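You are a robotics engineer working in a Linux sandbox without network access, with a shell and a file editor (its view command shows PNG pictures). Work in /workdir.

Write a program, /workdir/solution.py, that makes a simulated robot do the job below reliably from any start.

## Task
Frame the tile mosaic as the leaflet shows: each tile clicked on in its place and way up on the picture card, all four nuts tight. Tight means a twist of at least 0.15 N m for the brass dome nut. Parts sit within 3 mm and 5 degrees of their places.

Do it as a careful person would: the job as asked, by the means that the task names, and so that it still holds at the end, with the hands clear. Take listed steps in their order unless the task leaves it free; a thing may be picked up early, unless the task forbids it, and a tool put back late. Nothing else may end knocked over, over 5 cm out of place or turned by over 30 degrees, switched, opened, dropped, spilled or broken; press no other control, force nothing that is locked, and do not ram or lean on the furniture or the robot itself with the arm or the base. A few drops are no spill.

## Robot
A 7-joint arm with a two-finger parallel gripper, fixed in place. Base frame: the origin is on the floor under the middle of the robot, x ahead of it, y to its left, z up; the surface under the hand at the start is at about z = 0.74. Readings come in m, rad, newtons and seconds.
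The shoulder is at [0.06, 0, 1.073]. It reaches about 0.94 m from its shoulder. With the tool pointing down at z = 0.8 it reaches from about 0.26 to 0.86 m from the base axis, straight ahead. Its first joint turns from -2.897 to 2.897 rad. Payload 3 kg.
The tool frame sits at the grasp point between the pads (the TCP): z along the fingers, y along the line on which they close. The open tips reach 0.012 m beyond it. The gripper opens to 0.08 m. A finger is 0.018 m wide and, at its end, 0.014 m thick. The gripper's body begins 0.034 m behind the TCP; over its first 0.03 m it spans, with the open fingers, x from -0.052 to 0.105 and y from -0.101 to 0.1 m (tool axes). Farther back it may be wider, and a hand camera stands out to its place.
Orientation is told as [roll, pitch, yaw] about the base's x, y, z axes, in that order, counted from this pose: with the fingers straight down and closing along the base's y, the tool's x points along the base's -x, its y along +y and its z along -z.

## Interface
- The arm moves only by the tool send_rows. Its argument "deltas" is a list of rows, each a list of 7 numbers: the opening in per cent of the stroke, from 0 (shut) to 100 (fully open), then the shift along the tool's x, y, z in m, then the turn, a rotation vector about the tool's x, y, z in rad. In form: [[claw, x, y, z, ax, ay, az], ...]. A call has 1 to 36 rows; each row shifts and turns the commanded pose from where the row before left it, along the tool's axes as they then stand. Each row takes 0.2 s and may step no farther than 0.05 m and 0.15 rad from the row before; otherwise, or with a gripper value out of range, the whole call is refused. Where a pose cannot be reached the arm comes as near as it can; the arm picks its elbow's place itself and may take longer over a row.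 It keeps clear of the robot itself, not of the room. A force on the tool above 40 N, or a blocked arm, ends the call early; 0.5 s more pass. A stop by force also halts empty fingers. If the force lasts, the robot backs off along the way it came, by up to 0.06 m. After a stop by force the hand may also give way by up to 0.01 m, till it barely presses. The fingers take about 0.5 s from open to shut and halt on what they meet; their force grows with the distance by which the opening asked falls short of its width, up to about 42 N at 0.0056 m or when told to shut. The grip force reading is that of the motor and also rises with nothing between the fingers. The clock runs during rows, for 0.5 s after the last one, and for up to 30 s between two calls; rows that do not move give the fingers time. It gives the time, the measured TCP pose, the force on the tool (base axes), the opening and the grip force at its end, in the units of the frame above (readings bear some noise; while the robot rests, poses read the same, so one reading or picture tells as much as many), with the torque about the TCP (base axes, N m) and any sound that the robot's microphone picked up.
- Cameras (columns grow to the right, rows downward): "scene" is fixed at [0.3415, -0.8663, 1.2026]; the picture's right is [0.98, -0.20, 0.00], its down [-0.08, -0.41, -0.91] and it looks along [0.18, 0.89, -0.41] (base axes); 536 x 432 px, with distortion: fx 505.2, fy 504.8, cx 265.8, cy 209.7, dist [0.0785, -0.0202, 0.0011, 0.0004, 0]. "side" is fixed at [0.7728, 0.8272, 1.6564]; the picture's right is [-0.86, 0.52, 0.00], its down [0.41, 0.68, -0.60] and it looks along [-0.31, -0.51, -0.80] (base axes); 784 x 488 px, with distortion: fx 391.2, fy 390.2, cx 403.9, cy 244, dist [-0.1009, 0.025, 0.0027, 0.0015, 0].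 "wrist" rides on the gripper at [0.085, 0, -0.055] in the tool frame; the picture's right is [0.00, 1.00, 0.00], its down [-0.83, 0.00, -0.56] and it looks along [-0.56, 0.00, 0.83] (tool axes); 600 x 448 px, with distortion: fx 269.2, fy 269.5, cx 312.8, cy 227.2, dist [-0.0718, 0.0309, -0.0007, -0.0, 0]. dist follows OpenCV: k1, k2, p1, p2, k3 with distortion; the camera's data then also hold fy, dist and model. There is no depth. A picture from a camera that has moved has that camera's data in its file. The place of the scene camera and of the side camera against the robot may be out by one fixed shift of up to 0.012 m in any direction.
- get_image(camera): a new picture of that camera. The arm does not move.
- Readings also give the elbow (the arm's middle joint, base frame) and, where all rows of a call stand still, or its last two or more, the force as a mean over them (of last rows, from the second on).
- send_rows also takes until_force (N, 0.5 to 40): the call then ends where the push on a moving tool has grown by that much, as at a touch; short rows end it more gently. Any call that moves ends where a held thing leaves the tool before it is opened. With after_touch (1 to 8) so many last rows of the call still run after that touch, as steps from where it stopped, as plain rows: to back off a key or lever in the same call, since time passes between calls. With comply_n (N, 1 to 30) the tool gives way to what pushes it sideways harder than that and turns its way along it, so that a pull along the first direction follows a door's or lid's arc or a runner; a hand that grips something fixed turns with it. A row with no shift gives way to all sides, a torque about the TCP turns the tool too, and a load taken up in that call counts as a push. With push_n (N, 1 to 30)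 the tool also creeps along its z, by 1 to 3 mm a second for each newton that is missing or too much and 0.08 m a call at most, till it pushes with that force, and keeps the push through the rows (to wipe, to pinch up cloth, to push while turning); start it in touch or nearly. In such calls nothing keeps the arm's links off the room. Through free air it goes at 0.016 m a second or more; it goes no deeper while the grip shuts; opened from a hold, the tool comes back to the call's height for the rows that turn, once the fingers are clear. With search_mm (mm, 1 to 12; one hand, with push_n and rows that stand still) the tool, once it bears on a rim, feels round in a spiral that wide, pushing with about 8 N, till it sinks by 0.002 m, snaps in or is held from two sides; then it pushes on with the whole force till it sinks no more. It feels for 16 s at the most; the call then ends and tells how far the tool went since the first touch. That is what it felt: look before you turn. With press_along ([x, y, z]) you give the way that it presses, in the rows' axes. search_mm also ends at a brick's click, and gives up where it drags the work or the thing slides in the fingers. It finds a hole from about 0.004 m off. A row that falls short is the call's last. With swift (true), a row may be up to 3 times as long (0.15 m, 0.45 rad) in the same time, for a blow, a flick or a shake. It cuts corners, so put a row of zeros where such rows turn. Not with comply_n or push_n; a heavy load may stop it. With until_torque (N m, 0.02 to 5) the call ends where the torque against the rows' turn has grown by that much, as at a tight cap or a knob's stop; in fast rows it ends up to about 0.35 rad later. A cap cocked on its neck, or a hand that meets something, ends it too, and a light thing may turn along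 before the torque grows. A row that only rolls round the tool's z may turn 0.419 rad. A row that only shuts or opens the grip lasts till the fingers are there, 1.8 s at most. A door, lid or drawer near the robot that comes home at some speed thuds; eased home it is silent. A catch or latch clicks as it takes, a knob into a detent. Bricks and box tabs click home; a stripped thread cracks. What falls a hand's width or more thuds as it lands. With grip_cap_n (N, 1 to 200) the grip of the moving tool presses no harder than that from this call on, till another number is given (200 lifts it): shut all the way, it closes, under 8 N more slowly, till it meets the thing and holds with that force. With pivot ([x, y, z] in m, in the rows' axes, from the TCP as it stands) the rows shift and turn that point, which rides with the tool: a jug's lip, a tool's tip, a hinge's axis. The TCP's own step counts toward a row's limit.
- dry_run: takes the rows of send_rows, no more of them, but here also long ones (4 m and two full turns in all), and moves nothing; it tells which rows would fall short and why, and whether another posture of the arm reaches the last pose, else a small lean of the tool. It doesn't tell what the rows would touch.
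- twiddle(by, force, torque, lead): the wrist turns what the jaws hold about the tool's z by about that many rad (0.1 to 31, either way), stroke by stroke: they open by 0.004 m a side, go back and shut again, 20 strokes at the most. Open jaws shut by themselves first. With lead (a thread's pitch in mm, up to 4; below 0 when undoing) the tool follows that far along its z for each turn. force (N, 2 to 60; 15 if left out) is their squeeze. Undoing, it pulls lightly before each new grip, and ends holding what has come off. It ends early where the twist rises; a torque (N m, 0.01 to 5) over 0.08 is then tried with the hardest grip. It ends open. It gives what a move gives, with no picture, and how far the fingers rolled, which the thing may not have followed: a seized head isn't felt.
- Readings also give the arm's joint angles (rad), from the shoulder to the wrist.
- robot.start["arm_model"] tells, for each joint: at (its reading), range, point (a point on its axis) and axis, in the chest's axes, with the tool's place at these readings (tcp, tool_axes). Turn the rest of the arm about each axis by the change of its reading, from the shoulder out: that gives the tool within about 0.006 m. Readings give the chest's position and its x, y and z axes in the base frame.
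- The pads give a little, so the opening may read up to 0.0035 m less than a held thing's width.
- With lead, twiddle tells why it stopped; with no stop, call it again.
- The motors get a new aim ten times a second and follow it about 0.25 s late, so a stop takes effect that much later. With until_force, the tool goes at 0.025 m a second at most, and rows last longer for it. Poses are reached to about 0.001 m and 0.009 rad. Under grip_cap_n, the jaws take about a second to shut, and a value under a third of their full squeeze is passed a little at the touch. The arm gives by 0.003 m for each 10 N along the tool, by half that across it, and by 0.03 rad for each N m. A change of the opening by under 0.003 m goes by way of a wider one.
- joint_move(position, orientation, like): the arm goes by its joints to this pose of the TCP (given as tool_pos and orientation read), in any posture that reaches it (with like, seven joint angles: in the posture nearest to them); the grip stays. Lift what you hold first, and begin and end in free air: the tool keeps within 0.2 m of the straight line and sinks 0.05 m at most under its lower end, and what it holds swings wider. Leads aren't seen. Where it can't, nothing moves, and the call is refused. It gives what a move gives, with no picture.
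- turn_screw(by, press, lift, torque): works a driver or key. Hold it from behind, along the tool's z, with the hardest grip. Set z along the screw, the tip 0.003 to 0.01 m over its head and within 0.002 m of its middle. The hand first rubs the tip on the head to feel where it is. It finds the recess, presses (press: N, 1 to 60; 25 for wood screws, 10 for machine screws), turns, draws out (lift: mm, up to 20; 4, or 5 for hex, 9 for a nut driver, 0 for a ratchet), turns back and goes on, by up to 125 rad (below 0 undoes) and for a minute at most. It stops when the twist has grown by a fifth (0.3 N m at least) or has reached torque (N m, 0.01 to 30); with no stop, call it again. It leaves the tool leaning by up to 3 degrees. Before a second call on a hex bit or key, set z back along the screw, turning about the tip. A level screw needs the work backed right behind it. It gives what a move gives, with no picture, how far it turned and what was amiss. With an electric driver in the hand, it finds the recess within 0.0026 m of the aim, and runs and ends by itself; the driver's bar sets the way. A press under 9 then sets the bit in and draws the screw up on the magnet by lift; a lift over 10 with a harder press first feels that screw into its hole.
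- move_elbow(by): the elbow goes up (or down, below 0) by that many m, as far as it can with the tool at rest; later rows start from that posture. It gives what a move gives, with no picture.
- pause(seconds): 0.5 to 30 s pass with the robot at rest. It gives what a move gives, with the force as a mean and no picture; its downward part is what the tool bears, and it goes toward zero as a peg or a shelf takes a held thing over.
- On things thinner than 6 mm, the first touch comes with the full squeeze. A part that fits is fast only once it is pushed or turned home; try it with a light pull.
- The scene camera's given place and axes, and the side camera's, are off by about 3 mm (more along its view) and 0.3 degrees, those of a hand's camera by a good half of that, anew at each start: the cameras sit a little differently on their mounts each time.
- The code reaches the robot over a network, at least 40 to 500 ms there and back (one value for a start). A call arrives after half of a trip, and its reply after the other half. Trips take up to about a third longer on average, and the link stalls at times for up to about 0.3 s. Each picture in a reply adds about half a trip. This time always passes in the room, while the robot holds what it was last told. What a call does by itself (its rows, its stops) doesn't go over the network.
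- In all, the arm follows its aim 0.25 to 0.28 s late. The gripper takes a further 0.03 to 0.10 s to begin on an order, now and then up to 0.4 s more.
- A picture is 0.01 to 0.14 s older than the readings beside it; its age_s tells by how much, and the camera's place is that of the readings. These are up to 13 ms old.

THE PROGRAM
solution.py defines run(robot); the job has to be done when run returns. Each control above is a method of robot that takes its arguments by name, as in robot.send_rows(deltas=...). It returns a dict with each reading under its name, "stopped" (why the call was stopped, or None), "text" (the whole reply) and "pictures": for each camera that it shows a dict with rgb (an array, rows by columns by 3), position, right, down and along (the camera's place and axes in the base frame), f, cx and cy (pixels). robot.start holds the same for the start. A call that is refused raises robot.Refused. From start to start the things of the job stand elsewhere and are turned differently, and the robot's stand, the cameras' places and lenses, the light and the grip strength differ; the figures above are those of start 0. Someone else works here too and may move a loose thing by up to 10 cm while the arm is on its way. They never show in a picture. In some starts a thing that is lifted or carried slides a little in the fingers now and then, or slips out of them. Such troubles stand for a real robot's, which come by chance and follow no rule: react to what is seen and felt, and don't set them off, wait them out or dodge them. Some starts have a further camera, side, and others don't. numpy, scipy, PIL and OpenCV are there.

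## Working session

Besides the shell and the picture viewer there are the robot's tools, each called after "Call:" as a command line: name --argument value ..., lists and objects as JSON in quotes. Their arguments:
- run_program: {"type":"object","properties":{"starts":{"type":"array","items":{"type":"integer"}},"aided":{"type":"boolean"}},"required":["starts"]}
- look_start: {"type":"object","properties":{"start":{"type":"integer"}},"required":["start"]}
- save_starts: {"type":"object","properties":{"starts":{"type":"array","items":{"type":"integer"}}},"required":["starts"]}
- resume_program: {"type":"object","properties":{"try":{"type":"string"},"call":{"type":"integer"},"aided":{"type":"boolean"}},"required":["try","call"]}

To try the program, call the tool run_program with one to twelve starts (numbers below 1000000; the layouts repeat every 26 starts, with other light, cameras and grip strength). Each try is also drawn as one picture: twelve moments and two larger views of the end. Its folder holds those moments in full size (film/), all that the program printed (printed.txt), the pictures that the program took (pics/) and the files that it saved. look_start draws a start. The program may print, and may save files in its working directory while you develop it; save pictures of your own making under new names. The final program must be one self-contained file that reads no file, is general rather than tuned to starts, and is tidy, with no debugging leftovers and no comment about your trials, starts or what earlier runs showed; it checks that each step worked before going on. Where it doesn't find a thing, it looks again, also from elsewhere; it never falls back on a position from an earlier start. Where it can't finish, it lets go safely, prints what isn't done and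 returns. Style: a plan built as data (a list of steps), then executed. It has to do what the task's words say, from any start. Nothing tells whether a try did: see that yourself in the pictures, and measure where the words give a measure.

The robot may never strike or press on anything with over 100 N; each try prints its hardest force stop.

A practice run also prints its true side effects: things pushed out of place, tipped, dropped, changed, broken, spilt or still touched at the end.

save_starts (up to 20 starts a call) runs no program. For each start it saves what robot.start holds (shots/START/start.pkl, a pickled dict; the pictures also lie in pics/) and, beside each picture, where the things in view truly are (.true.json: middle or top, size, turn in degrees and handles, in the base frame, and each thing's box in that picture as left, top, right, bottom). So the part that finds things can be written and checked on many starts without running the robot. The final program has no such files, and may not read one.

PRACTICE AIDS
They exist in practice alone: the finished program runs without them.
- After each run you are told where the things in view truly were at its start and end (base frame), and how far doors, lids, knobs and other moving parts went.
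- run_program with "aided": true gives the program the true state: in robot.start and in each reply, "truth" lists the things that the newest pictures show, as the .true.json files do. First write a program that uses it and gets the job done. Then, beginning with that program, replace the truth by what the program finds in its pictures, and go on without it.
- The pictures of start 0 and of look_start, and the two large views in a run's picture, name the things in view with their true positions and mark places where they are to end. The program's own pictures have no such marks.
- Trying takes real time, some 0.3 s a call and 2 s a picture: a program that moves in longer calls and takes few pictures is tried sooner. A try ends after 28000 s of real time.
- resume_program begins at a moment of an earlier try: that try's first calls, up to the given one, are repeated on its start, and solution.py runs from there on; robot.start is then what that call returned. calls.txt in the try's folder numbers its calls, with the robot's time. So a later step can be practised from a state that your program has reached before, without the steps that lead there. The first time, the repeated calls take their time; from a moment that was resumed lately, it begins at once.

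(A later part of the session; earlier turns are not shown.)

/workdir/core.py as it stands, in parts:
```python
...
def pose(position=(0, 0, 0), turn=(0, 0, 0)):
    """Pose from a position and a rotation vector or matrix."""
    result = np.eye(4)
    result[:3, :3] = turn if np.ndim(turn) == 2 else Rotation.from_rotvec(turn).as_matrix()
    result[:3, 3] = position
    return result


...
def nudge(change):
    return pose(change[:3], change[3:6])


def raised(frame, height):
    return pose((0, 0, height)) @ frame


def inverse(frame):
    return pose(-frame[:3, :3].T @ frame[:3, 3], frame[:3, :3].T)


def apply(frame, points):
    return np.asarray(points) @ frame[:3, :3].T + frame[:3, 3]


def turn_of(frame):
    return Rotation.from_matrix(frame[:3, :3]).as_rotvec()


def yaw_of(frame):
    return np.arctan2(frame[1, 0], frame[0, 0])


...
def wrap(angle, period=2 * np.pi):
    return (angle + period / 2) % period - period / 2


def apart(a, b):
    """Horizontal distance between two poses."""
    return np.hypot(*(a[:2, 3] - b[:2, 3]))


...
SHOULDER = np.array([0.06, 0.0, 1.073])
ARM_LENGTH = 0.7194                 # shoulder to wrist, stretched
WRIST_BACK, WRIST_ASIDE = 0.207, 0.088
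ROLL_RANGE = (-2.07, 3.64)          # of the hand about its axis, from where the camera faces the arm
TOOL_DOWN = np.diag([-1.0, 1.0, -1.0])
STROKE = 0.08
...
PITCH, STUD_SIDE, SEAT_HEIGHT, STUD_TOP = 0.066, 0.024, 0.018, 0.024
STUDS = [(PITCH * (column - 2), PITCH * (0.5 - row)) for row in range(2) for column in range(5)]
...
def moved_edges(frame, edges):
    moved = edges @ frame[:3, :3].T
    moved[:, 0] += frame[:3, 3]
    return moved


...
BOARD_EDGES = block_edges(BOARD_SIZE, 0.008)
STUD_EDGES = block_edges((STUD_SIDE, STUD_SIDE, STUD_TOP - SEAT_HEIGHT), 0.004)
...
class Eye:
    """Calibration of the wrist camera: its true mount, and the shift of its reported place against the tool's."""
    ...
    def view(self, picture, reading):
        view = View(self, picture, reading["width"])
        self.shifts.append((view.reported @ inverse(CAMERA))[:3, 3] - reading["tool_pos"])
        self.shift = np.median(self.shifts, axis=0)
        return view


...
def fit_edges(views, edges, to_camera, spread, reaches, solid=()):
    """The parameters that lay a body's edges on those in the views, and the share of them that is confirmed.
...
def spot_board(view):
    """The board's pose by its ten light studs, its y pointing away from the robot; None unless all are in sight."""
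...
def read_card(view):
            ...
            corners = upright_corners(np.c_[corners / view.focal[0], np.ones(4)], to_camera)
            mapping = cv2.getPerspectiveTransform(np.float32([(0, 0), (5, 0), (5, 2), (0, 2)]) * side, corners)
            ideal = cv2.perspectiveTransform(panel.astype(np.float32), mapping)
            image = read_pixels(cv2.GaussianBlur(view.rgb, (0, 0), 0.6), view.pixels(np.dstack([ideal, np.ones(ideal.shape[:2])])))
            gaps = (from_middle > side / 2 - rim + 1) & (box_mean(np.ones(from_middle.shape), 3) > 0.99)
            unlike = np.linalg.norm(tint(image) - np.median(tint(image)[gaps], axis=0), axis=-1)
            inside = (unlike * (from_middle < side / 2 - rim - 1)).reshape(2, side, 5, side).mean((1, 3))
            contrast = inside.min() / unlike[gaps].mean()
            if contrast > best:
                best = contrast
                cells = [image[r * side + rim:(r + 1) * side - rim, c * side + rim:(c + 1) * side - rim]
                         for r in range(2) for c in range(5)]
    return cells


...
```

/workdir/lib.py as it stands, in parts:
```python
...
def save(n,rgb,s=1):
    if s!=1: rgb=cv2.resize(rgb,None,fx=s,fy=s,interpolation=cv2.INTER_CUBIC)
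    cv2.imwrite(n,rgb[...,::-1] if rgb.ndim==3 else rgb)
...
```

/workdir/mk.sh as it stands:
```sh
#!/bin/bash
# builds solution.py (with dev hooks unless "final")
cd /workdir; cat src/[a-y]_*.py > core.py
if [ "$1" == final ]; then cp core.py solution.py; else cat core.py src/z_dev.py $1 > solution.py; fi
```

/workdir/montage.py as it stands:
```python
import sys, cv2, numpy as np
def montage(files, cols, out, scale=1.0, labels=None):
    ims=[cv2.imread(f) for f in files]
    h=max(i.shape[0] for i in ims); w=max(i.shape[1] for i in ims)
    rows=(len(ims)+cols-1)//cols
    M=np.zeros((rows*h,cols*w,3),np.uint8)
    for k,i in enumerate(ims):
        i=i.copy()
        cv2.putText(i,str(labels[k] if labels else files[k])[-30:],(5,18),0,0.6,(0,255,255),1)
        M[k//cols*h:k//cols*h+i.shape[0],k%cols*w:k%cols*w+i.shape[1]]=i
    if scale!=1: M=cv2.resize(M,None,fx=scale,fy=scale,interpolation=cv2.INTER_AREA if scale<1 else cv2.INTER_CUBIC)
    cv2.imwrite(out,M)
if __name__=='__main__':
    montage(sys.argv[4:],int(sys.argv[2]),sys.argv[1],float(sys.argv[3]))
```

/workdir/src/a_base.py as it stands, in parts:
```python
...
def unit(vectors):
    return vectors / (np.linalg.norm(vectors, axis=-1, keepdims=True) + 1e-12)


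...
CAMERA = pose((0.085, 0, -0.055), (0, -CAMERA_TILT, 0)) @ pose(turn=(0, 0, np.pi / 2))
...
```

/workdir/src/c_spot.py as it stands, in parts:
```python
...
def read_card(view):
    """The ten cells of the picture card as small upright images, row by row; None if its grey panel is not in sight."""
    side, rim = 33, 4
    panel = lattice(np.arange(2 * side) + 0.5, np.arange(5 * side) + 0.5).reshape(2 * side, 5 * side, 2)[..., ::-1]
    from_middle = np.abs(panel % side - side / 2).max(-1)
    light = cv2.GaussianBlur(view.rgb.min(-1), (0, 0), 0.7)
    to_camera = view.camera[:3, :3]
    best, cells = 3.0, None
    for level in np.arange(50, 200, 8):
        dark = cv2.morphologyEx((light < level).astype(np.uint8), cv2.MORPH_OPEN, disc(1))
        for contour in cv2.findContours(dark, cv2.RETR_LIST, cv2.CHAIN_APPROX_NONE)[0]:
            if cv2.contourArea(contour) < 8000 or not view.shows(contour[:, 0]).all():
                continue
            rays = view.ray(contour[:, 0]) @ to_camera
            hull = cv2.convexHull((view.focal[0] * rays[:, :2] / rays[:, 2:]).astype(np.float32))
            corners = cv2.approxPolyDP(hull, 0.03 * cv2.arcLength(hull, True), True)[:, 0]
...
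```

View /workdir/v/a.png

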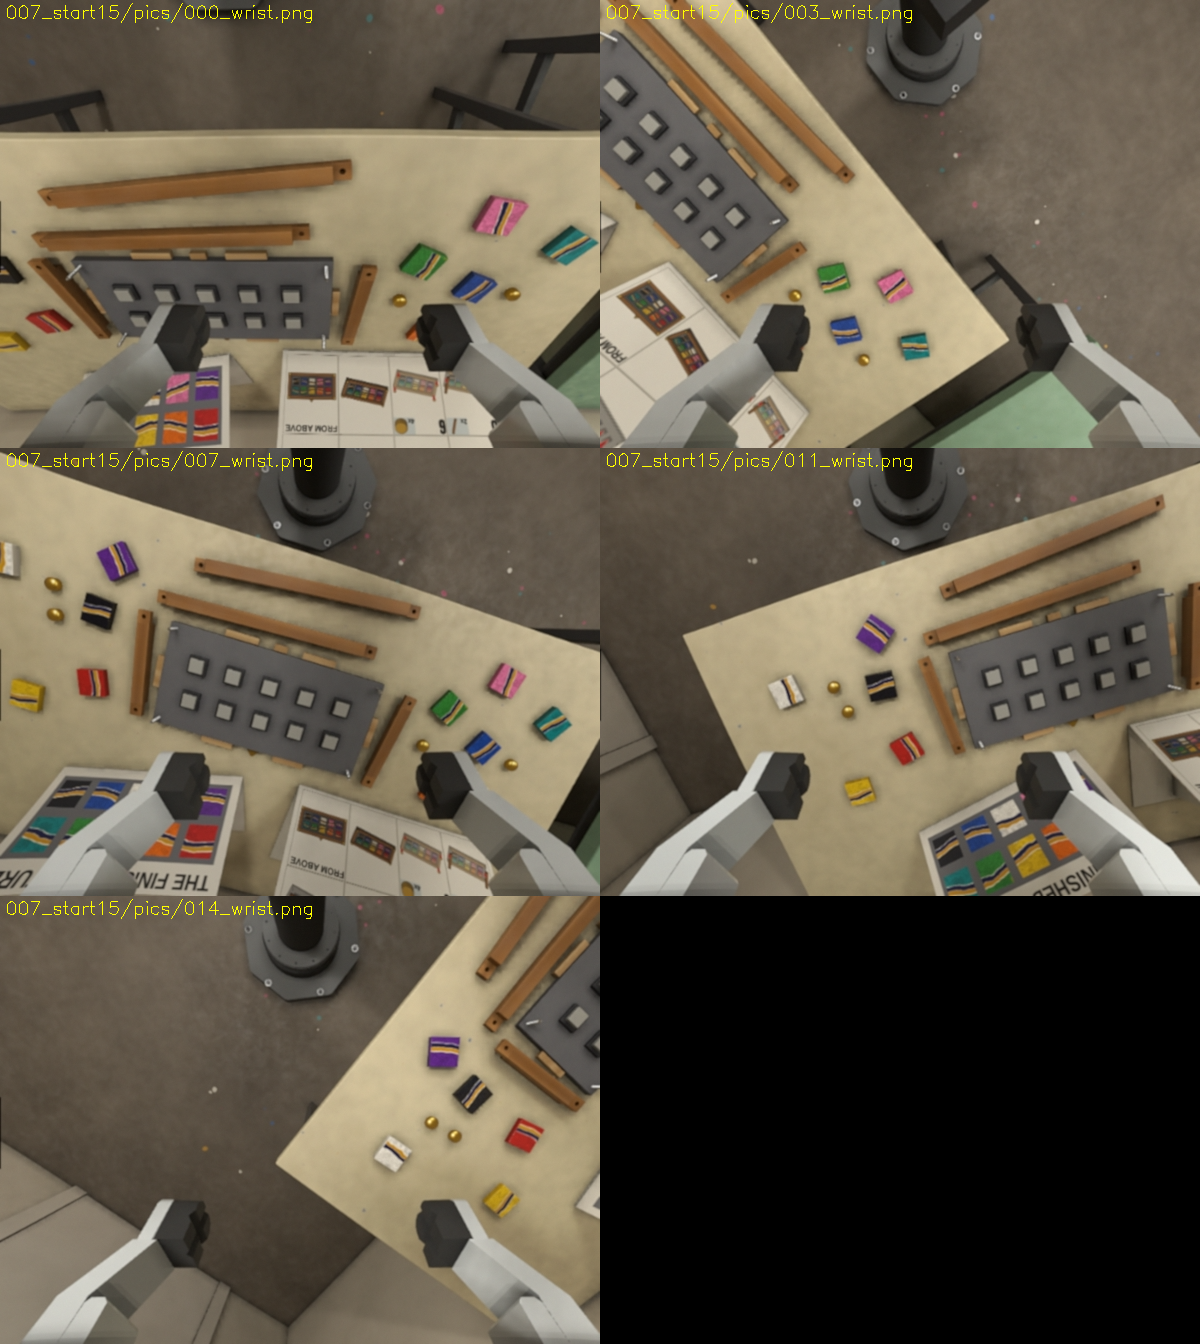

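```bash
cd /workdir && cat > src/d_arm.py <<'EOF'
# ---------------------------------------------------------------- the arm

class Trouble(Exception):
    """Something went wrong that a fresh attempt may mend."""


def hand_pose(position, yaw, lean=0.0, bank=0.0):
    """A pose of the tool. At yaw 0 the camera is on the side of -x; a lean swings the fingers toward its side."""
    return pose(position, Rotation.from_euler("xyz", (bank, lean, yaw)).as_matrix() @ TOOL_DOWN)


def hand_angles(tool):
    """Yaw, lean and bank of a pose of the tool."""
    return Rotation.from_matrix(tool[:3, :3] @ TOOL_DOWN).as_euler("xyz")[::-1].copy()


def bearing(point):
    return np.arctan2(point[1] - SHOULDER[1], point[0] - SHOULDER[0])


def unwound(roll):
    middle = np.mean(ROLL_RANGE)
    return middle + wrap(roll - middle)


def roll_of(tool):
    return unwound(hand_angles(tool)[0] - bearing(tool[:3, 3]))


def in_reach(tool, spare=0.012):
    """Whether the arm is long enough for the pose, with some length to spare, and the wrist can roll that far."""
    x, y, z = apply(inverse(tool), SHOULDER) + (0, 0, WRIST_BACK)
    stretch = np.hypot(z, np.hypot(x, y) - WRIST_ASIDE)
    roll = unwound(np.arctan2(y, x))
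    return 0.24 < stretch < ARM_LENGTH - spare and ROLL_RANGE[0] + 0.15 < roll < ROLL_RANGE[1] - 0.15


def route(start, goal, step=0.04):
    """Poses along the straight line to the goal; the wrist rolls the way round that its range allows."""
    first, last = (np.r_[end[:3, 3], roll_of(end), hand_angles(end)[1:]] for end in (start, goal))
    count = max(np.linalg.norm(last[:3] - first[:3]) / step, np.linalg.norm(last[3:] - first[3:]) / 0.12)
    return [hand_pose(state[:3], state[3] + bearing(state), *state[4:])
            for state in np.linspace(first, last, int(count) + 2)[1:]]


class Arm:
    """Motions of the hand. Each is planned from the pose last read, which takes up what the joints' friction left."""

    def __init__(self, robot):
        self.robot = robot
        self.reading = robot.start
        self.claw = 100.0
        self.sounds = []

    @property
    def tool(self):
        return hand_pose(self.reading["tool_pos"], *self.reading["orientation"][::-1])

    @property
    def width(self):
        return self.reading["width"]

    @property
    def force(self):
        return np.array(self.reading.get("mean force", self.reading["force"]))

    def call(self, control, **arguments):
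        """Run one of the robot's controls; returns why it stopped early, if it did."""
        try:
            self.reading = getattr(self.robot, control)(**arguments)
        except self.robot.Refused as refusal:
            raise Trouble(f"the robot refused a move ({refusal})") from None
        self.sounds += [sound for sound in ("snap", "pop", "crack") if sound in str(self.reading.get("heard"))]
        return self.reading["stopped"]

    def still(self, count):
        return [[self.claw, 0, 0, 0, 0, 0, 0]] * count

    def follow(self, poses, rest=0, **options):
        """Pass through the poses, then rest for some rows; returns why it stopped early, if it did."""
        rows = []
        for here, there in zip([self.tool, *poses], poses):
            change = inverse(here) @ there
            count = int(max(np.linalg.norm(change[:3, 3]) / 0.048, np.linalg.norm(turn_of(change)) / 0.145)) + 1
            shift, turn = change[:3, 3] / count, turn_of(change) / count
            rows += [[self.claw, *(shift @ pose(turn=k * turn)[:3, :3]).tolist(), *turn.tolist()] for k in range(count)]
        rows += self.still(rest)
        for first in range(0, len(rows), 36):
            stopped = self.call("send_rows", deltas=rows[first:first + 36], **options)
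            if stopped:
                return stopped
        return None

    def move(self, *goals, rest=2, step=0.04):
        """Go through free air to one goal after the other."""
        poses = []
        for start, goal in zip([self.tool, *goals], goals):
            poses += poses[-1:] + route(start, goal, step)
        stopped = self.follow(poses, rest)
        miss = inverse(self.tool) @ goals[-1]
        if stopped or np.linalg.norm(miss[:3, 3]) > 0.012 or np.linalg.norm(turn_of(miss)) > 0.06:
            raise Trouble(f"the arm fell short ({stopped or 'out of reach'})")

    def settle(self, goal, within=0.0005):
        """Go to a pose nearby and correct the hand's place until it is there."""
        for _ in range(4):
            self.move(goal, step=0.02)
            if apart(self.tool, goal) < within and abs(wrap(yaw_of(self.tool) - yaw_of(goal))) < 8 * within:
                return

    def sink(self, depth, step, force):
        """Go straight down until the push grows by the force; tells whether it met something."""
        return bool(self.follow(route(self.tool, raised(self.tool, -depth), step), until_force=force))

    def rise(self, height, step=0.01):
        self.move(raised(self.tool, height), rest=0, step=step)

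    def set_jaws(self, opening, **options):
        self.claw = float(np.clip(100 * opening / STROKE, 0, 100))
        self.call("send_rows", deltas=self.still(1), **options)

    def picture(self):
        return self.robot.get_image(camera="wrist")["pictures"]["wrist"]


EOF
cat > src/z_dev.py <<'EOF'


# ================= dev hooks
import sys, pickle, time, traceback
np.set_printoptions(precision=4, suppress=True, linewidth=220)
_LOG = []
def _short(k, a):
    d = dict(a)
    if 'deltas' in d:
        r = np.array(d.pop('deltas')); d['n'] = len(r); d['claw'] = round(r[-1, 0] * .8, 1); d['sum'] = np.round(r[:, 1:4].sum(0) * 1e3, 1)
    return k[:4] + ' ' + ' '.join(f'{x}={y}' for x, y in d.items())
class Rec:
    def __init__(s, robot):
        s.r = robot; s.start = robot.start; s.Refused = robot.Refused; s.n = 0
        _LOG.append(('start', {}, s.strip(robot.start)))
    def strip(s, r):
        r = dict(r); r['pictures'] = {k: {a: b for a, b in v.items() if a != 'rgb'} for k, v in r.get('pictures', {}).items()}; return r
    def __getattr__(s, k):
        def f(**a):
            l = getattr(s.r, k)(**a); s.n += 1
            _LOG.append((k, a, s.strip(l)))
            if 'tool_pos' in l:
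                ex = {k: v for k, v in l.items() if k not in ['stopped', 'text', 't', 'tool_pos', 'orientation', 'force', 'moment', 'width', 'grip_force', 'joint angles', 'elbow', "joints allow a turn about the tool's z of", 'chest position', 'chest axes', 'pictures', 'truth', 'arm_model', 'stops so far', 'mean force'] and not k.startswith('stopped')}
                print(f'  [{s.n}]', _short(k, a), '| t', l['t'], l['tool_pos'], l['orientation'], 'F', l.get('mean force', l['force']), 'M', l['moment'], 'w', l['width'], (l['stopped'] or '')[:90], ex or '')
            else: print(f'  [{s.n}]', k)
            return l
        return f
def devrun(robot, fn):
    out = sys.stdout; sys.stdout = open('log.txt', 'w'); t = time.time()
    try: fn(Rec(robot))
    except Exception: traceback.print_exc(file=sys.stdout); out.write(traceback.format_exc()[-600:])
    finally:
        print('real', time.time() - t); sys.stdout.close(); sys.stdout = out; pickle.dump(_LOG, open('rec.pkl', 'wb'))
        for line in open('log.txt'):
            if line.startswith('!'): out.write(line[:200])
EOF
cat > replay.py <<'EOF'
import pickle, cv2, numpy as np
def load(d):
    L=pickle.load(open(d+'/rec.pkl','rb'))
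    for n,(k,a,r) in enumerate(L):
        for cam,p in r['pictures'].items():
            if cam=='wrist': p['rgb']=cv2.imread(f'{d}/pics/{n:03d}_{cam}.png')[...,::-1].copy()
    return L
def views(d,eye):
    out={}
    for n,(k,a,r) in enumerate(load(d)):
        if 'tool_pos' in r: last=r
        if 'wrist' in r['pictures']: out[n]=eye.view(r['pictures']['wrist'],last)
    return out
class End(BaseException): pass
class Replay:
    class Refused(Exception): pass
    def __init__(s,d,stop=None): s.L=load(d); s.start=s.L[0][2]; s.n=0; s.stop=stop
    def __getattr__(s,k):
        def f(**a):
            s.n+=1
            if s.n>=len(s.L) or s.L[s.n][0]!=k or s.n==s.stop: raise End(f'at {s.n}: wanted {k}')
            return s.L[s.n][2]
        return f
EOF
cat > t2.py <<'EOF'
from core import *
import lib,glob,pickle,time
np.set_printoptions(precision=4,suppress=True,linewidth=200)
E=np.vstack([BOARD_EDGES]+[moved_edges(pose((x,y,SEAT_HEIGHT)),STUD_EDGES) for x,y in STUDS])
for f in sorted(glob.glob('runs/007*/data.pkl')):
    eye=Eye(); V=[eye.view(c,r) for _,r,c in pickle.load(open(f,'rb'))]
    print(f)
    for v in V:
        t=time.time(); b=spot_board(v)
        if b is None: continue
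        x,s=fit_edges([v],E,lambda x,view: inverse(view.camera)@b@nudge(x),(.006,.006,.004,0,0,.03),(.006,.004,.003,.0015,.001))
        b2=b@nudge(x)
        print('  ',b2[:3,3],round(yaw_of(b2),4),x[[0,1,2,5]],round(s,2),round(time.time()-t,1))
EOF
./mk.sh; python t2.py
```

```text
runs/007_start1/data.pkl
   [0.5262 0.1022 0.739 ] -1.5696 [ 0.0017  0.0002 -0.001   0.0274] 0.85 0.9
   [0.527  0.1007 0.7405] -1.5697 [-0.0012  0.0006  0.0005  0.0272] 0.94 0.7
   [0.5265 0.099  0.7419] -1.5697 [-0.0016  0.0007  0.0019  0.0273] 0.86 0.9
   [ 0.7472 -0.2626  0.7449] -2.9431 [0.0038 0.0002 0.0049 0.0152] 0.2 0.9
runs/007_start15/data.pkl
   [0.4629 0.104  0.7388] -1.442 [-0.0005  0.0006 -0.0012 -0.0021] 0.16 0.7
   [0.6731 0.0986 0.7428] -1.5683 [-0.0018  0.0002  0.0028  0.0025] 0.97 0.7
   [0.6719 0.0996 0.7435] -1.5699 [ 0.0021 -0.0019  0.0035  0.0271] 0.86 0.7
runs/007_start17/data.pkl
   [0.3695 0.4401 0.7418] -0.7867 [-0.0023  0.0006  0.0018 -0.0013] 0.92 0.7
   [0.369  0.4412 0.7429] -0.7871 [0.0007 0.0002 0.0029 0.0245] 0.82 0.8
   [0.4433 0.0408 0.7403] -0.7578 [ 0.0003 -0.0001  0.0003  0.0014] 0.14 1.5
runs/007_start18/data.pkl
   [0.5244 0.0972 0.7404] -1.573 [ 0.0001  0.0016  0.0004 -0.0022] 0.25 1.4
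   [0.6748 0.0472 0.7401] -1.5734 [-0.0013  0.002   0.0001  0.0236] 0.92 1.4
   [0.6743 0.0469 0.7402] -1.5746 [-0.0017 -0.0003  0.0002  0.0223] 0.87 0.8
   [ 0.5149 -0.0682  0.7405] -1.6162 [-0.0002 -0.0016  0.0005  0.007 ] 0.22 1.2
runs/007_start2/data.pkl
   [ 0.5134 -0.3725  0.7442] -2.355 [-0.001  -0.0016  0.0042  0.0012] 0.9 0.7
   [ 0.5141 -0.3721  0.7432] -2.3554 [-0.0002 -0.001   0.0032  0.0008] 0.9 0.7
runs/007_start5/data.pkl
   [0.5814 0.2998 0.7376] -0.7881 [ 0.0003  0.0013 -0.0024  0.0235] 0.86 0.8
   [0.5818 0.3009 0.7392] -0.7891 [-0.002   0.0013 -0.0008 -0.0037] 0.92 0.7
   [0.453  0.1059 0.7411] -0.7556 [ 0.0014 -0.0042  0.0011 -0.0225] 0.23 0.7
```

```bash
cd /workdir && ls src
cat > x1.py <<'EOF'

def collect(robot):
    arm = Arm(robot); eye = Eye()
    E = np.vstack([BOARD_EDGES] + [moved_edges(pose((x, y, SEAT_HEIGHT)), STUD_EDGES) for x, y in STUDS])
    def look(tool):
        arm.move(tool, rest=3); return eye.view(arm.picture(), arm.reading)
    def by_camera(position, yaw, lean):
        return pose(position) @ pose(-apply(hand_pose((0, 0, 0), yaw, lean), CAMERA[:3, 3])) @ hand_pose((0, 0, 0), yaw, lean)
    def over(az, r=0.47, z=1.22, lean=0.35):
        return by_camera((SHOULDER[0] + r * np.cos(az), r * np.sin(az), z), az, lean)
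    def aimed(target, distance, yaw, lean):
        turn = hand_pose((0, 0, 0), yaw, lean)
        return by_camera(target - distance * (turn @ CAMERA)[:3, :3] @ unit(np.array([0, -0.15, 1])), yaw, lean)
    first = bearing(arm.tool[:3, 3])
    for az in (first * 0.7, 0, 0.7, -0.7):
        v = look(over(az)); b = spot_board(v)
        if b is None: continue
        x, s = fit_edges([v], E, lambda x, view: inverse(view.camera) @ b @ nudge(x), (.006, .006, .004, 0, 0, .03), (.006, .004, .003, .0015, .001))
        if s > 0.55: break
    board = b @ nudge(x); print('! board', round(first, 2), round(az, 2), board[:3, 3], yaw_of(board), s)
    ahead = yaw_of(board) + np.pi / 2; mid = bearing(board[:3, 3])
    for d in (-0.85, -0.3, 0.3, 0.85):
        t = over(mid + d); print('survey', in_reach(t)); look(t)
    for roll, lean, dist in ((0, 0.1, 0.24), (np.pi / 2, 0, 0.26), (np.pi, 0.35, 0.24), (-np.pi / 2, 0, 0.26)):
        t = aimed(apply(board, (0, -0.02, 0.02)), dist, ahead + roll, lean); print('calib', in_reach(t), t[:3, 3])
        if in_reach(t): look(t)
    t = aimed(apply(board, (0.19, 0.2, 0.09)), 0.3, ahead, -0.45); print('card', in_reach(t), t[:3, 3]); v = look(t)
    print('! card', read_card(v) is not None)

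def run(robot): devrun(robot, collect)
EOF
./mk.sh x1.py; python -c "import solution"
```

```text
a_base.py
b_view.py
c_spot.py
d_arm.py
z_dev.py
```

Call:
run_program --starts '[26,27]'

```text
start 26: the program ran to its end; ended at 54 s after 21 calls; force stops 0; side effects: none; picture: runs/009_start26/film.png
truly, at the start (base frame, m): long frame rail middle [0.423, 0.177, 0.75], turned -90.0 degrees; short frame rail middle [0.634, 0.407, 0.75], turned -6.0 degrees; long frame rail middle [0.472, 0.103, 0.75], turned -88.0 degrees; short frame rail middle [0.676, -0.102, 0.75], turned -8.0 degrees; brass dome nut middle [0.394, 0.599, 0.747], turned -141.0 degrees; brass dome nut middle [0.412, 0.55, 0.747], turned 152.0 degrees; brass dome nut middle [0.424, -0.22, 0.747], turned 51.0 degrees; brass dome nut middle [0.522, -0.273, 0.747], turned -130.0 degrees; red poured tile middle [0.601, -0.4, 0.746], turned 86.0 degrees; orange poured tile middle [0.638, 0.499, 0.746], turned 60.0 degrees; yellow poured tile middle [0.629, -0.263, 0.746], turned -139.0 degrees; green poured tile middle [0.485, 0.423, 0.746], turned 4.0 degrees; teal poured tile middle [0.624, 0.662, 0.746], turned 58.0 degrees; purple poured tile middle [0.492, -0.154, 0.746], turned -62.0 degrees; pink poured tile middle [0.517, 0.626, 0.746], turned -124.0 degrees; white poured tile middle [0.432, -0.35, 0.746], turned -155.0 degrees
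truly, at the end (base frame, m): long frame rail middle [0.423, 0.177, 0.75], turned -90.0 degrees; short frame rail middle [0.634, 0.407, 0.75], turned -6.0 degrees; long frame rail middle [0.472, 0.103, 0.75], turned -88.0 degrees; short frame rail middle [0.676, -0.102, 0.75], turned -8.0 degrees; brass dome nut middle [0.394, 0.599, 0.747], turned -141.0 degrees; brass dome nut middle [0.412, 0.55, 0.747], turned 152.0 degrees; brass dome nut middle [0.424, -0.22, 0.747], turned 51.0 degrees; brass dome nut middle [0.522, -0.273, 0.747], turned -130.0 degrees; red poured tile middle [0.601, -0.4, 0.746], turned 86.0 degrees; orange poured tile middle [0.638, 0.499, 0.746], turned 60.0 degrees; yellow poured tile middle [0.629, -0.263, 0.746], turned -139.0 degrees; green poured tile middle [0.485, 0.423, 0.746], turned 4.0 degrees; teal poured tile middle [0.624, 0.662, 0.746], turned 58.0 degrees; purple poured tile middle [0.492, -0.154, 0.746], turned -62.0 degrees; pink poured tile middle [0.517, 0.626, 0.746], turned -124.0 degrees; white poured tile middle [0.432, -0.35, 0.746], turned -155.0 degrees
! board 0.33 0.23 [0.6283 0.1511 0.7393] -1.5708112170750033 0.9173728813559322
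! card False

start 27: the program ran to its end; ended at 45 s after 21 calls; force stops 0; side effects: none; picture: runs/009_start27/film.png
truly, at the start (base frame, m): long frame rail middle [0.307, 0.218, 0.75], turned -89.0 degrees; short frame rail middle [0.558, 0.339, 0.75], turned 4.0 degrees; long frame rail middle [0.372, 0.016, 0.75], turned -94.0 degrees; short frame rail middle [0.522, -0.148, 0.75], turned -1.0 degrees; brass dome nut middle [0.291, 0.452, 0.747], turned -59.0 degrees; brass dome nut middle [0.443, 0.5, 0.747], turned -47.0 degrees; brass dome nut middle [0.297, -0.092, 0.747], turned 177.0 degrees; brass dome nut middle [0.367, -0.419, 0.747], turned 121.0 degrees; red poured tile middle [0.66, -0.277, 0.746], turned -136.0 degrees; orange poured tile middle [0.595, 0.512, 0.746], turned 8.0 degrees; yellow poured tile middle [0.514, -0.414, 0.746], turned -167.0 degrees; green poured tile middle [0.402, 0.361, 0.746], turned -65.0 degrees; teal poured tile middle [0.532, 0.413, 0.746], turned -49.0 degrees; purple poured tile middle [0.325, -0.24, 0.746], turned -106.0 degrees; pink poured tile middle [0.364, 0.51, 0.746], turned -37.0 degrees; white poured tile middle [0.529, -0.318, 0.746], turned 106.0 degrees
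truly, at the end (base frame, m): long frame rail middle [0.307, 0.218, 0.75], turned -89.0 degrees; short frame rail middle [0.558, 0.339, 0.75], turned 4.0 degrees; long frame rail middle [0.372, 0.016, 0.75], turned -94.0 degrees; short frame rail middle [0.522, -0.148, 0.75], turned -1.0 degrees; brass dome nut middle [0.291, 0.452, 0.747], turned -59.0 degrees; brass dome nut middle [0.443, 0.5, 0.747], turned -47.0 degrees; brass dome nut middle [0.297, -0.092, 0.747], turned 177.0 degrees; brass dome nut middle [0.367, -0.419, 0.747], turned 121.0 degrees; red poured tile middle [0.66, -0.277, 0.746], turned -136.0 degrees; orange poured tile middle [0.595, 0.512, 0.746], turned 8.0 degrees; yellow poured tile middle [0.514, -0.414, 0.746], turned -167.0 degrees; green poured tile middle [0.402, 0.361, 0.746], turned -65.0 degrees; teal poured tile middle [0.532, 0.413, 0.746], turned -49.0 degrees; purple poured tile middle [0.325, -0.24, 0.746], turned -106.0 degrees; pink poured tile middle [0.364, 0.51, 0.746], turned -37.0 degrees; white poured tile middle [0.529, -0.318, 0.746], turned 106.0 degrees
! board -0.18 -0.13 [0.5245 0.0981 0.741 ] -1.569844949502622 0.8608695652173913
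! card True
```

```bash
cd /workdir && cat runs/009_start26/log.txt | cut -c1-200; python montage.py v/a.png 3 0.75 $(ls runs/009_start26/pics/*wrist.png | tail -9)
```

```text
  [1] send n=9 claw=80.0 sum=[-157.    -9.3 -177.7] | t 2.6 [0.5757, 0.1213, 1.1379] [-0.002, 0.349, 0.227] F [-0.02, -0.11, 0.79] M [0.04, 0.02, -0.01] w 0.0799  
  [2] get_image
! board 0.33 0.23 [0.6283 0.1511 0.7393] -1.5708112170750033 0.9173728813559322
survey True
  [3] send n=14 claw=80.0 sum=[  12.9 -411.     3.7] | t 8.1 [0.5009, -0.2956, 1.1395] [0.004, 0.352, -0.583] F [-0.31, -0.47, 0.17] M [0.02, -0.01, -0.01] w 0.0799  
  [4] get_image
survey True
  [5] send n=11 claw=80.0 sum=[  7.8 284.9   3.9] | t 12.2 [0.5941, -0.0209, 1.1392] [-0.005, 0.351, -0.047] F [-0.08, 0.64, -0.07] M [-0.01, -0.05, 0.0] w 0.0799  
  [6] get_image
survey True
  [7] send n=11 claw=80.0 sum=[ 15.5 309.1   4.8] | t 16.2 [0.5086, 0.2811, 1.1402] [0.002, 0.351, 0.562] F [-0.11, 0.64, 0.37] M [0.03, 0.02, -0.02] w 0.0799  
  [8] get_image
survey True
  [9] send n=11 claw=80.0 sum=[  7.  284.3   4. ] | t 20.1 [0.2952, 0.4759, 1.14] [0.0, 0.351, 1.107] F [-0.29, 0.42, -0.42] M [0.01, -0.02, -0.02] w 0.0799  
  [10] get_image
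calib True [0.6055 0.1511 0.9217]
  [11] send n=16 claw=80.0 sum=[-125.3 -419.2  204.2] | t 25.3 [0.6087, 0.1533, 0.92] [0.003, 0.094, 0.009] F [0.57, -0.12, -0.22] M [0.02, 0.02, -0.01] w 0.0799  
  [12] get_image
calib True [0.6083 0.1234 0.9386]
  [13] send n=17 claw=80.0 sum=[ 19.2 -19.7 -18. ] | t 30.4 [0.608, 0.1224, 0.9392] [0.0, 0.0, 1.564] F [-0.11, 0.14, 0.37] M [0.01, 0.02, 0.01] w 0.0799  
  [14] get_image
calib True [0.5708 0.1511 0.9173]
  [15] send n=16 claw=80.0 sum=[-44.2   8.1  14.5] | t 35.4 [0.5705, 0.1505, 0.9171] [0.0, 0.351, 3.14] F [-0.17, 0.21, 0.03] M [-0.02, 0.0, -0.01] w 0.0799  
  [16] get_image
calib True [0.6083 0.1787 0.9386]
  [17] send n=36 claw=80.0 sum=[-11.7  -7.3 -20.7] | t 44.4 [0.6045, 0.1762, 0.9363] [-0.002, 0.037, -1.101] F [-0.1, 0.4, 0.7] M [-0.05, 0.02, 0.02] w 0.0799  
  [18] send n=7 claw=80.0 sum=[ 1.6  4.4 -2.1] | t 46.9 [0.6084, 0.1788, 0.9385] [-0.002, -0.002, -1.565] F [-0.06, 0.36, -0.05] M [0.01, -0.01, 0.0] w 0.0799  
  [19] get_image
card True [ 0.6941 -0.0389  1.0037]
  [20] send n=20 claw=80.0 sum=[-206.1  -74.5  -26.2] | t 52.7 [0.6934, -0.0391, 1.0032] [0.003, -0.445, -0.007] F [-0.04, -0.27, 0.45] M [0.0, -0.02, 0.0] w 0.0799  
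  [21] get_image
! card False
real 54.027262449264526
```

View /workdir/v/a.png

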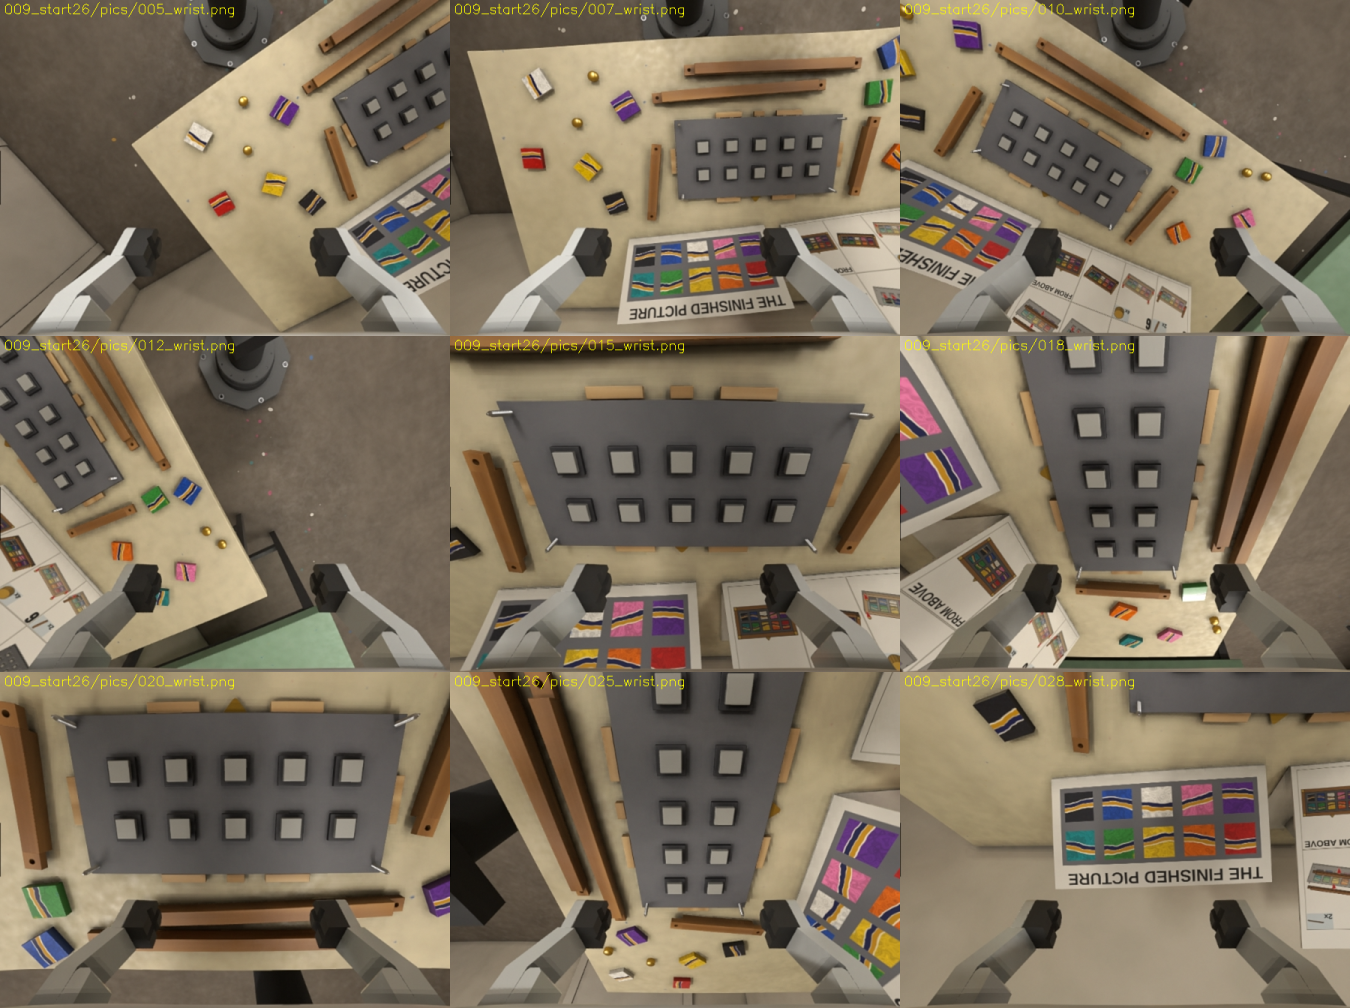

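```bash
cd /workdir && python - <<'EOF'
import re
s=open('replay.py').read()
s=s.replace("""    for n,(k,a,r) in enumerate(L):
        for cam,p in r['pictures'].items():
            if cam=='wrist': p['rgb']=cv2.imread(f'{d}/pics/{n:03d}_{cam}.png')[...,::-1].copy()
""","""    files=iter(sorted(glob.glob(d+'/pics/*_wrist.png'),key=lambda f:int(f.split('/')[-1].split('_')[0])))
    for n,(k,a,r) in enumerate(L):
        if 'wrist' in r['pictures']: p=r['pictures']['wrist']; p['file']=next(files); p['rgb']=cv2.imread(p['file'])[...,::-1].copy()
""").replace("import pickle,","import glob, pickle,")
open('replay.py','w').write(s)
EOF
cat > t3.py <<'EOF'
from core import *
import replay,lib
V=replay.views('runs/009_start26',Eye()); v=V[21]
light = cv2.GaussianBlur(v.rgb.min(-1), (0, 0), 0.7)
ims=[((light<l)*255).astype(np.uint8)[100:320,180:520] for l in (90,106,122,138,154,170)]
print(light[200,200:240].round())
lib.save('v/a.png',np.vstack([np.hstack(ims[:3]),np.hstack(ims[3:])]))
EOF
python t3.py
```

```text
[ 94.  95. 106. 135. 160. 169. 169. 169. 169. 170. 170. 171. 172. 164.
 135. 104.  93.  94.  95.  90.  78.  69.  68.  71.  73.  75.  77.  79.
  81.  83.  85.  87.  89.  89.  89.  88.  89.  89.  90.  90.]
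```

View /workdir/v/a.png

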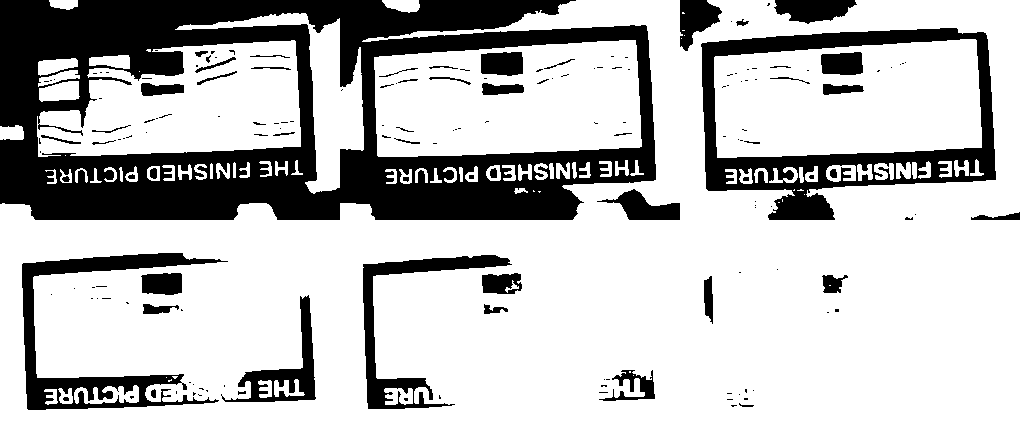

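```bash
cd /workdir && sed -e 's/            if contrast > best:/            print(level,contrast,inside.round(2).ravel(),unlike[gaps].mean()); DBG.append(image)\n            if contrast > best:/' core.py > dbg.py && cat > t3.py <<'EOF'
import dbg; dbg.DBG=[]
from dbg import *
import replay,lib
V=replay.views('runs/009_start26',Eye()); v=V[21]
read_card(v); a=DBG[1]; DBG.clear()
V=replay.views('runs/009_start27',Eye()); v=V[max(V)]
read_card(v)
lib.save('v/a.png',np.hstack([a,DBG[1]]).astype(np.uint8),3.5)
EOF
python t3.py
```

```text
98 2.0212004 [0.52 0.46 0.54 0.4  0.4  0.43 0.3  0.34 0.33 0.26] 0.12794864
106 1.9875041 [0.51 0.46 0.53 0.4  0.4  0.43 0.3  0.34 0.33 0.26] 0.13228211
114 1.9122772 [0.52 0.47 0.55 0.4  0.4  0.43 0.3  0.34 0.32 0.25] 0.12900175
122 2.3079996 [0.52 0.47 0.54 0.4  0.4  0.43 0.3  0.35 0.33 0.26] 0.111737266
82 0.383143 [0.07 0.1  0.12 0.09 0.07 0.11 0.07 0.08 0.08 0.06] 0.14608993
90 3.3183339 [0.54 0.46 0.55 0.41 0.39 0.44 0.3  0.33 0.34 0.31] 0.091049924
98 3.4794388 [0.55 0.47 0.56 0.41 0.39 0.44 0.3  0.34 0.33 0.31] 0.08692672
106 3.5251951 [0.55 0.47 0.55 0.41 0.39 0.44 0.3  0.34 0.33 0.31] 0.08590148
114 3.8324785 [0.55 0.47 0.56 0.41 0.39 0.44 0.3  0.34 0.34 0.31] 0.078972764
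122 3.960377 [0.55 0.47 0.56 0.41 0.39 0.44 0.3  0.34 0.33 0.31] 0.07656394
130 4.248808 [0.55 0.47 0.56 0.41 0.39 0.44 0.3  0.34 0.33 0.31] 0.07174795
146 0.35294232 [0.28 0.35 0.21 0.19 0.22 0.26 0.2  0.19 0.2  0.24] 0.5328131
```

View /workdir/v/a.png

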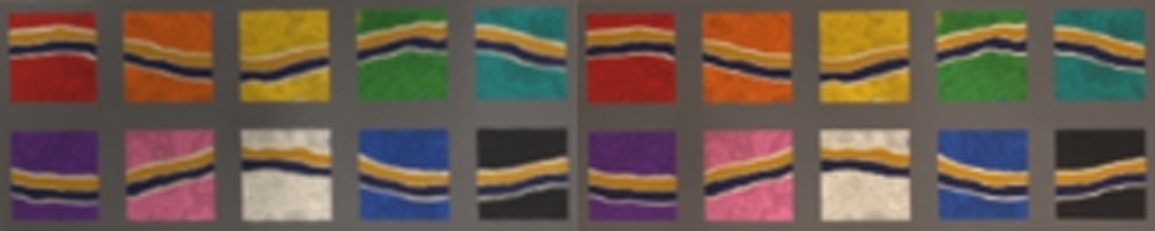

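```bash
cd /workdir && sed -i 's/best, cells = 3.0, None/best, cells = 1.1, None/' src/c_spot.py && python - <<'EOF'
s=open('x1.py').read()
a=s.index("    for d in (-0.85"); b=s.index("    for roll, lean, dist")
s=s[:a]+"""    for x, y in ((-0.44, 0), (0, -0.12), (0.44, 0)):
        p = apply(board, (x, y, 0))
        for lean in np.arange(0.5, -0.5, -0.1):
            t = aimed(p, 0.45, bearing(p), lean)
            if in_reach(t): break
        print('survey', lean); look(t)
"""+s[b:]
s=s.replace("((0, 0.1, 0.24), (np.pi / 2, 0, 0.26), (np.pi, 0.35, 0.24), (-np.pi / 2, 0, 0.26))","((np.pi, 0.35, 0.24), (np.pi / 2, 0.1, 0.26), (0, 0.1, 0.24))")
s=s.replace("print('! board', round(first, 2), round(az, 2), board[:3, 3], yaw_of(board), s)","print('board', round(first, 2), round(az, 2), board[:3, 3], yaw_of(board), s)")
open('x1.py','w').write(s)
EOF
./mk.sh x1.py
```

```text
(no output)
```

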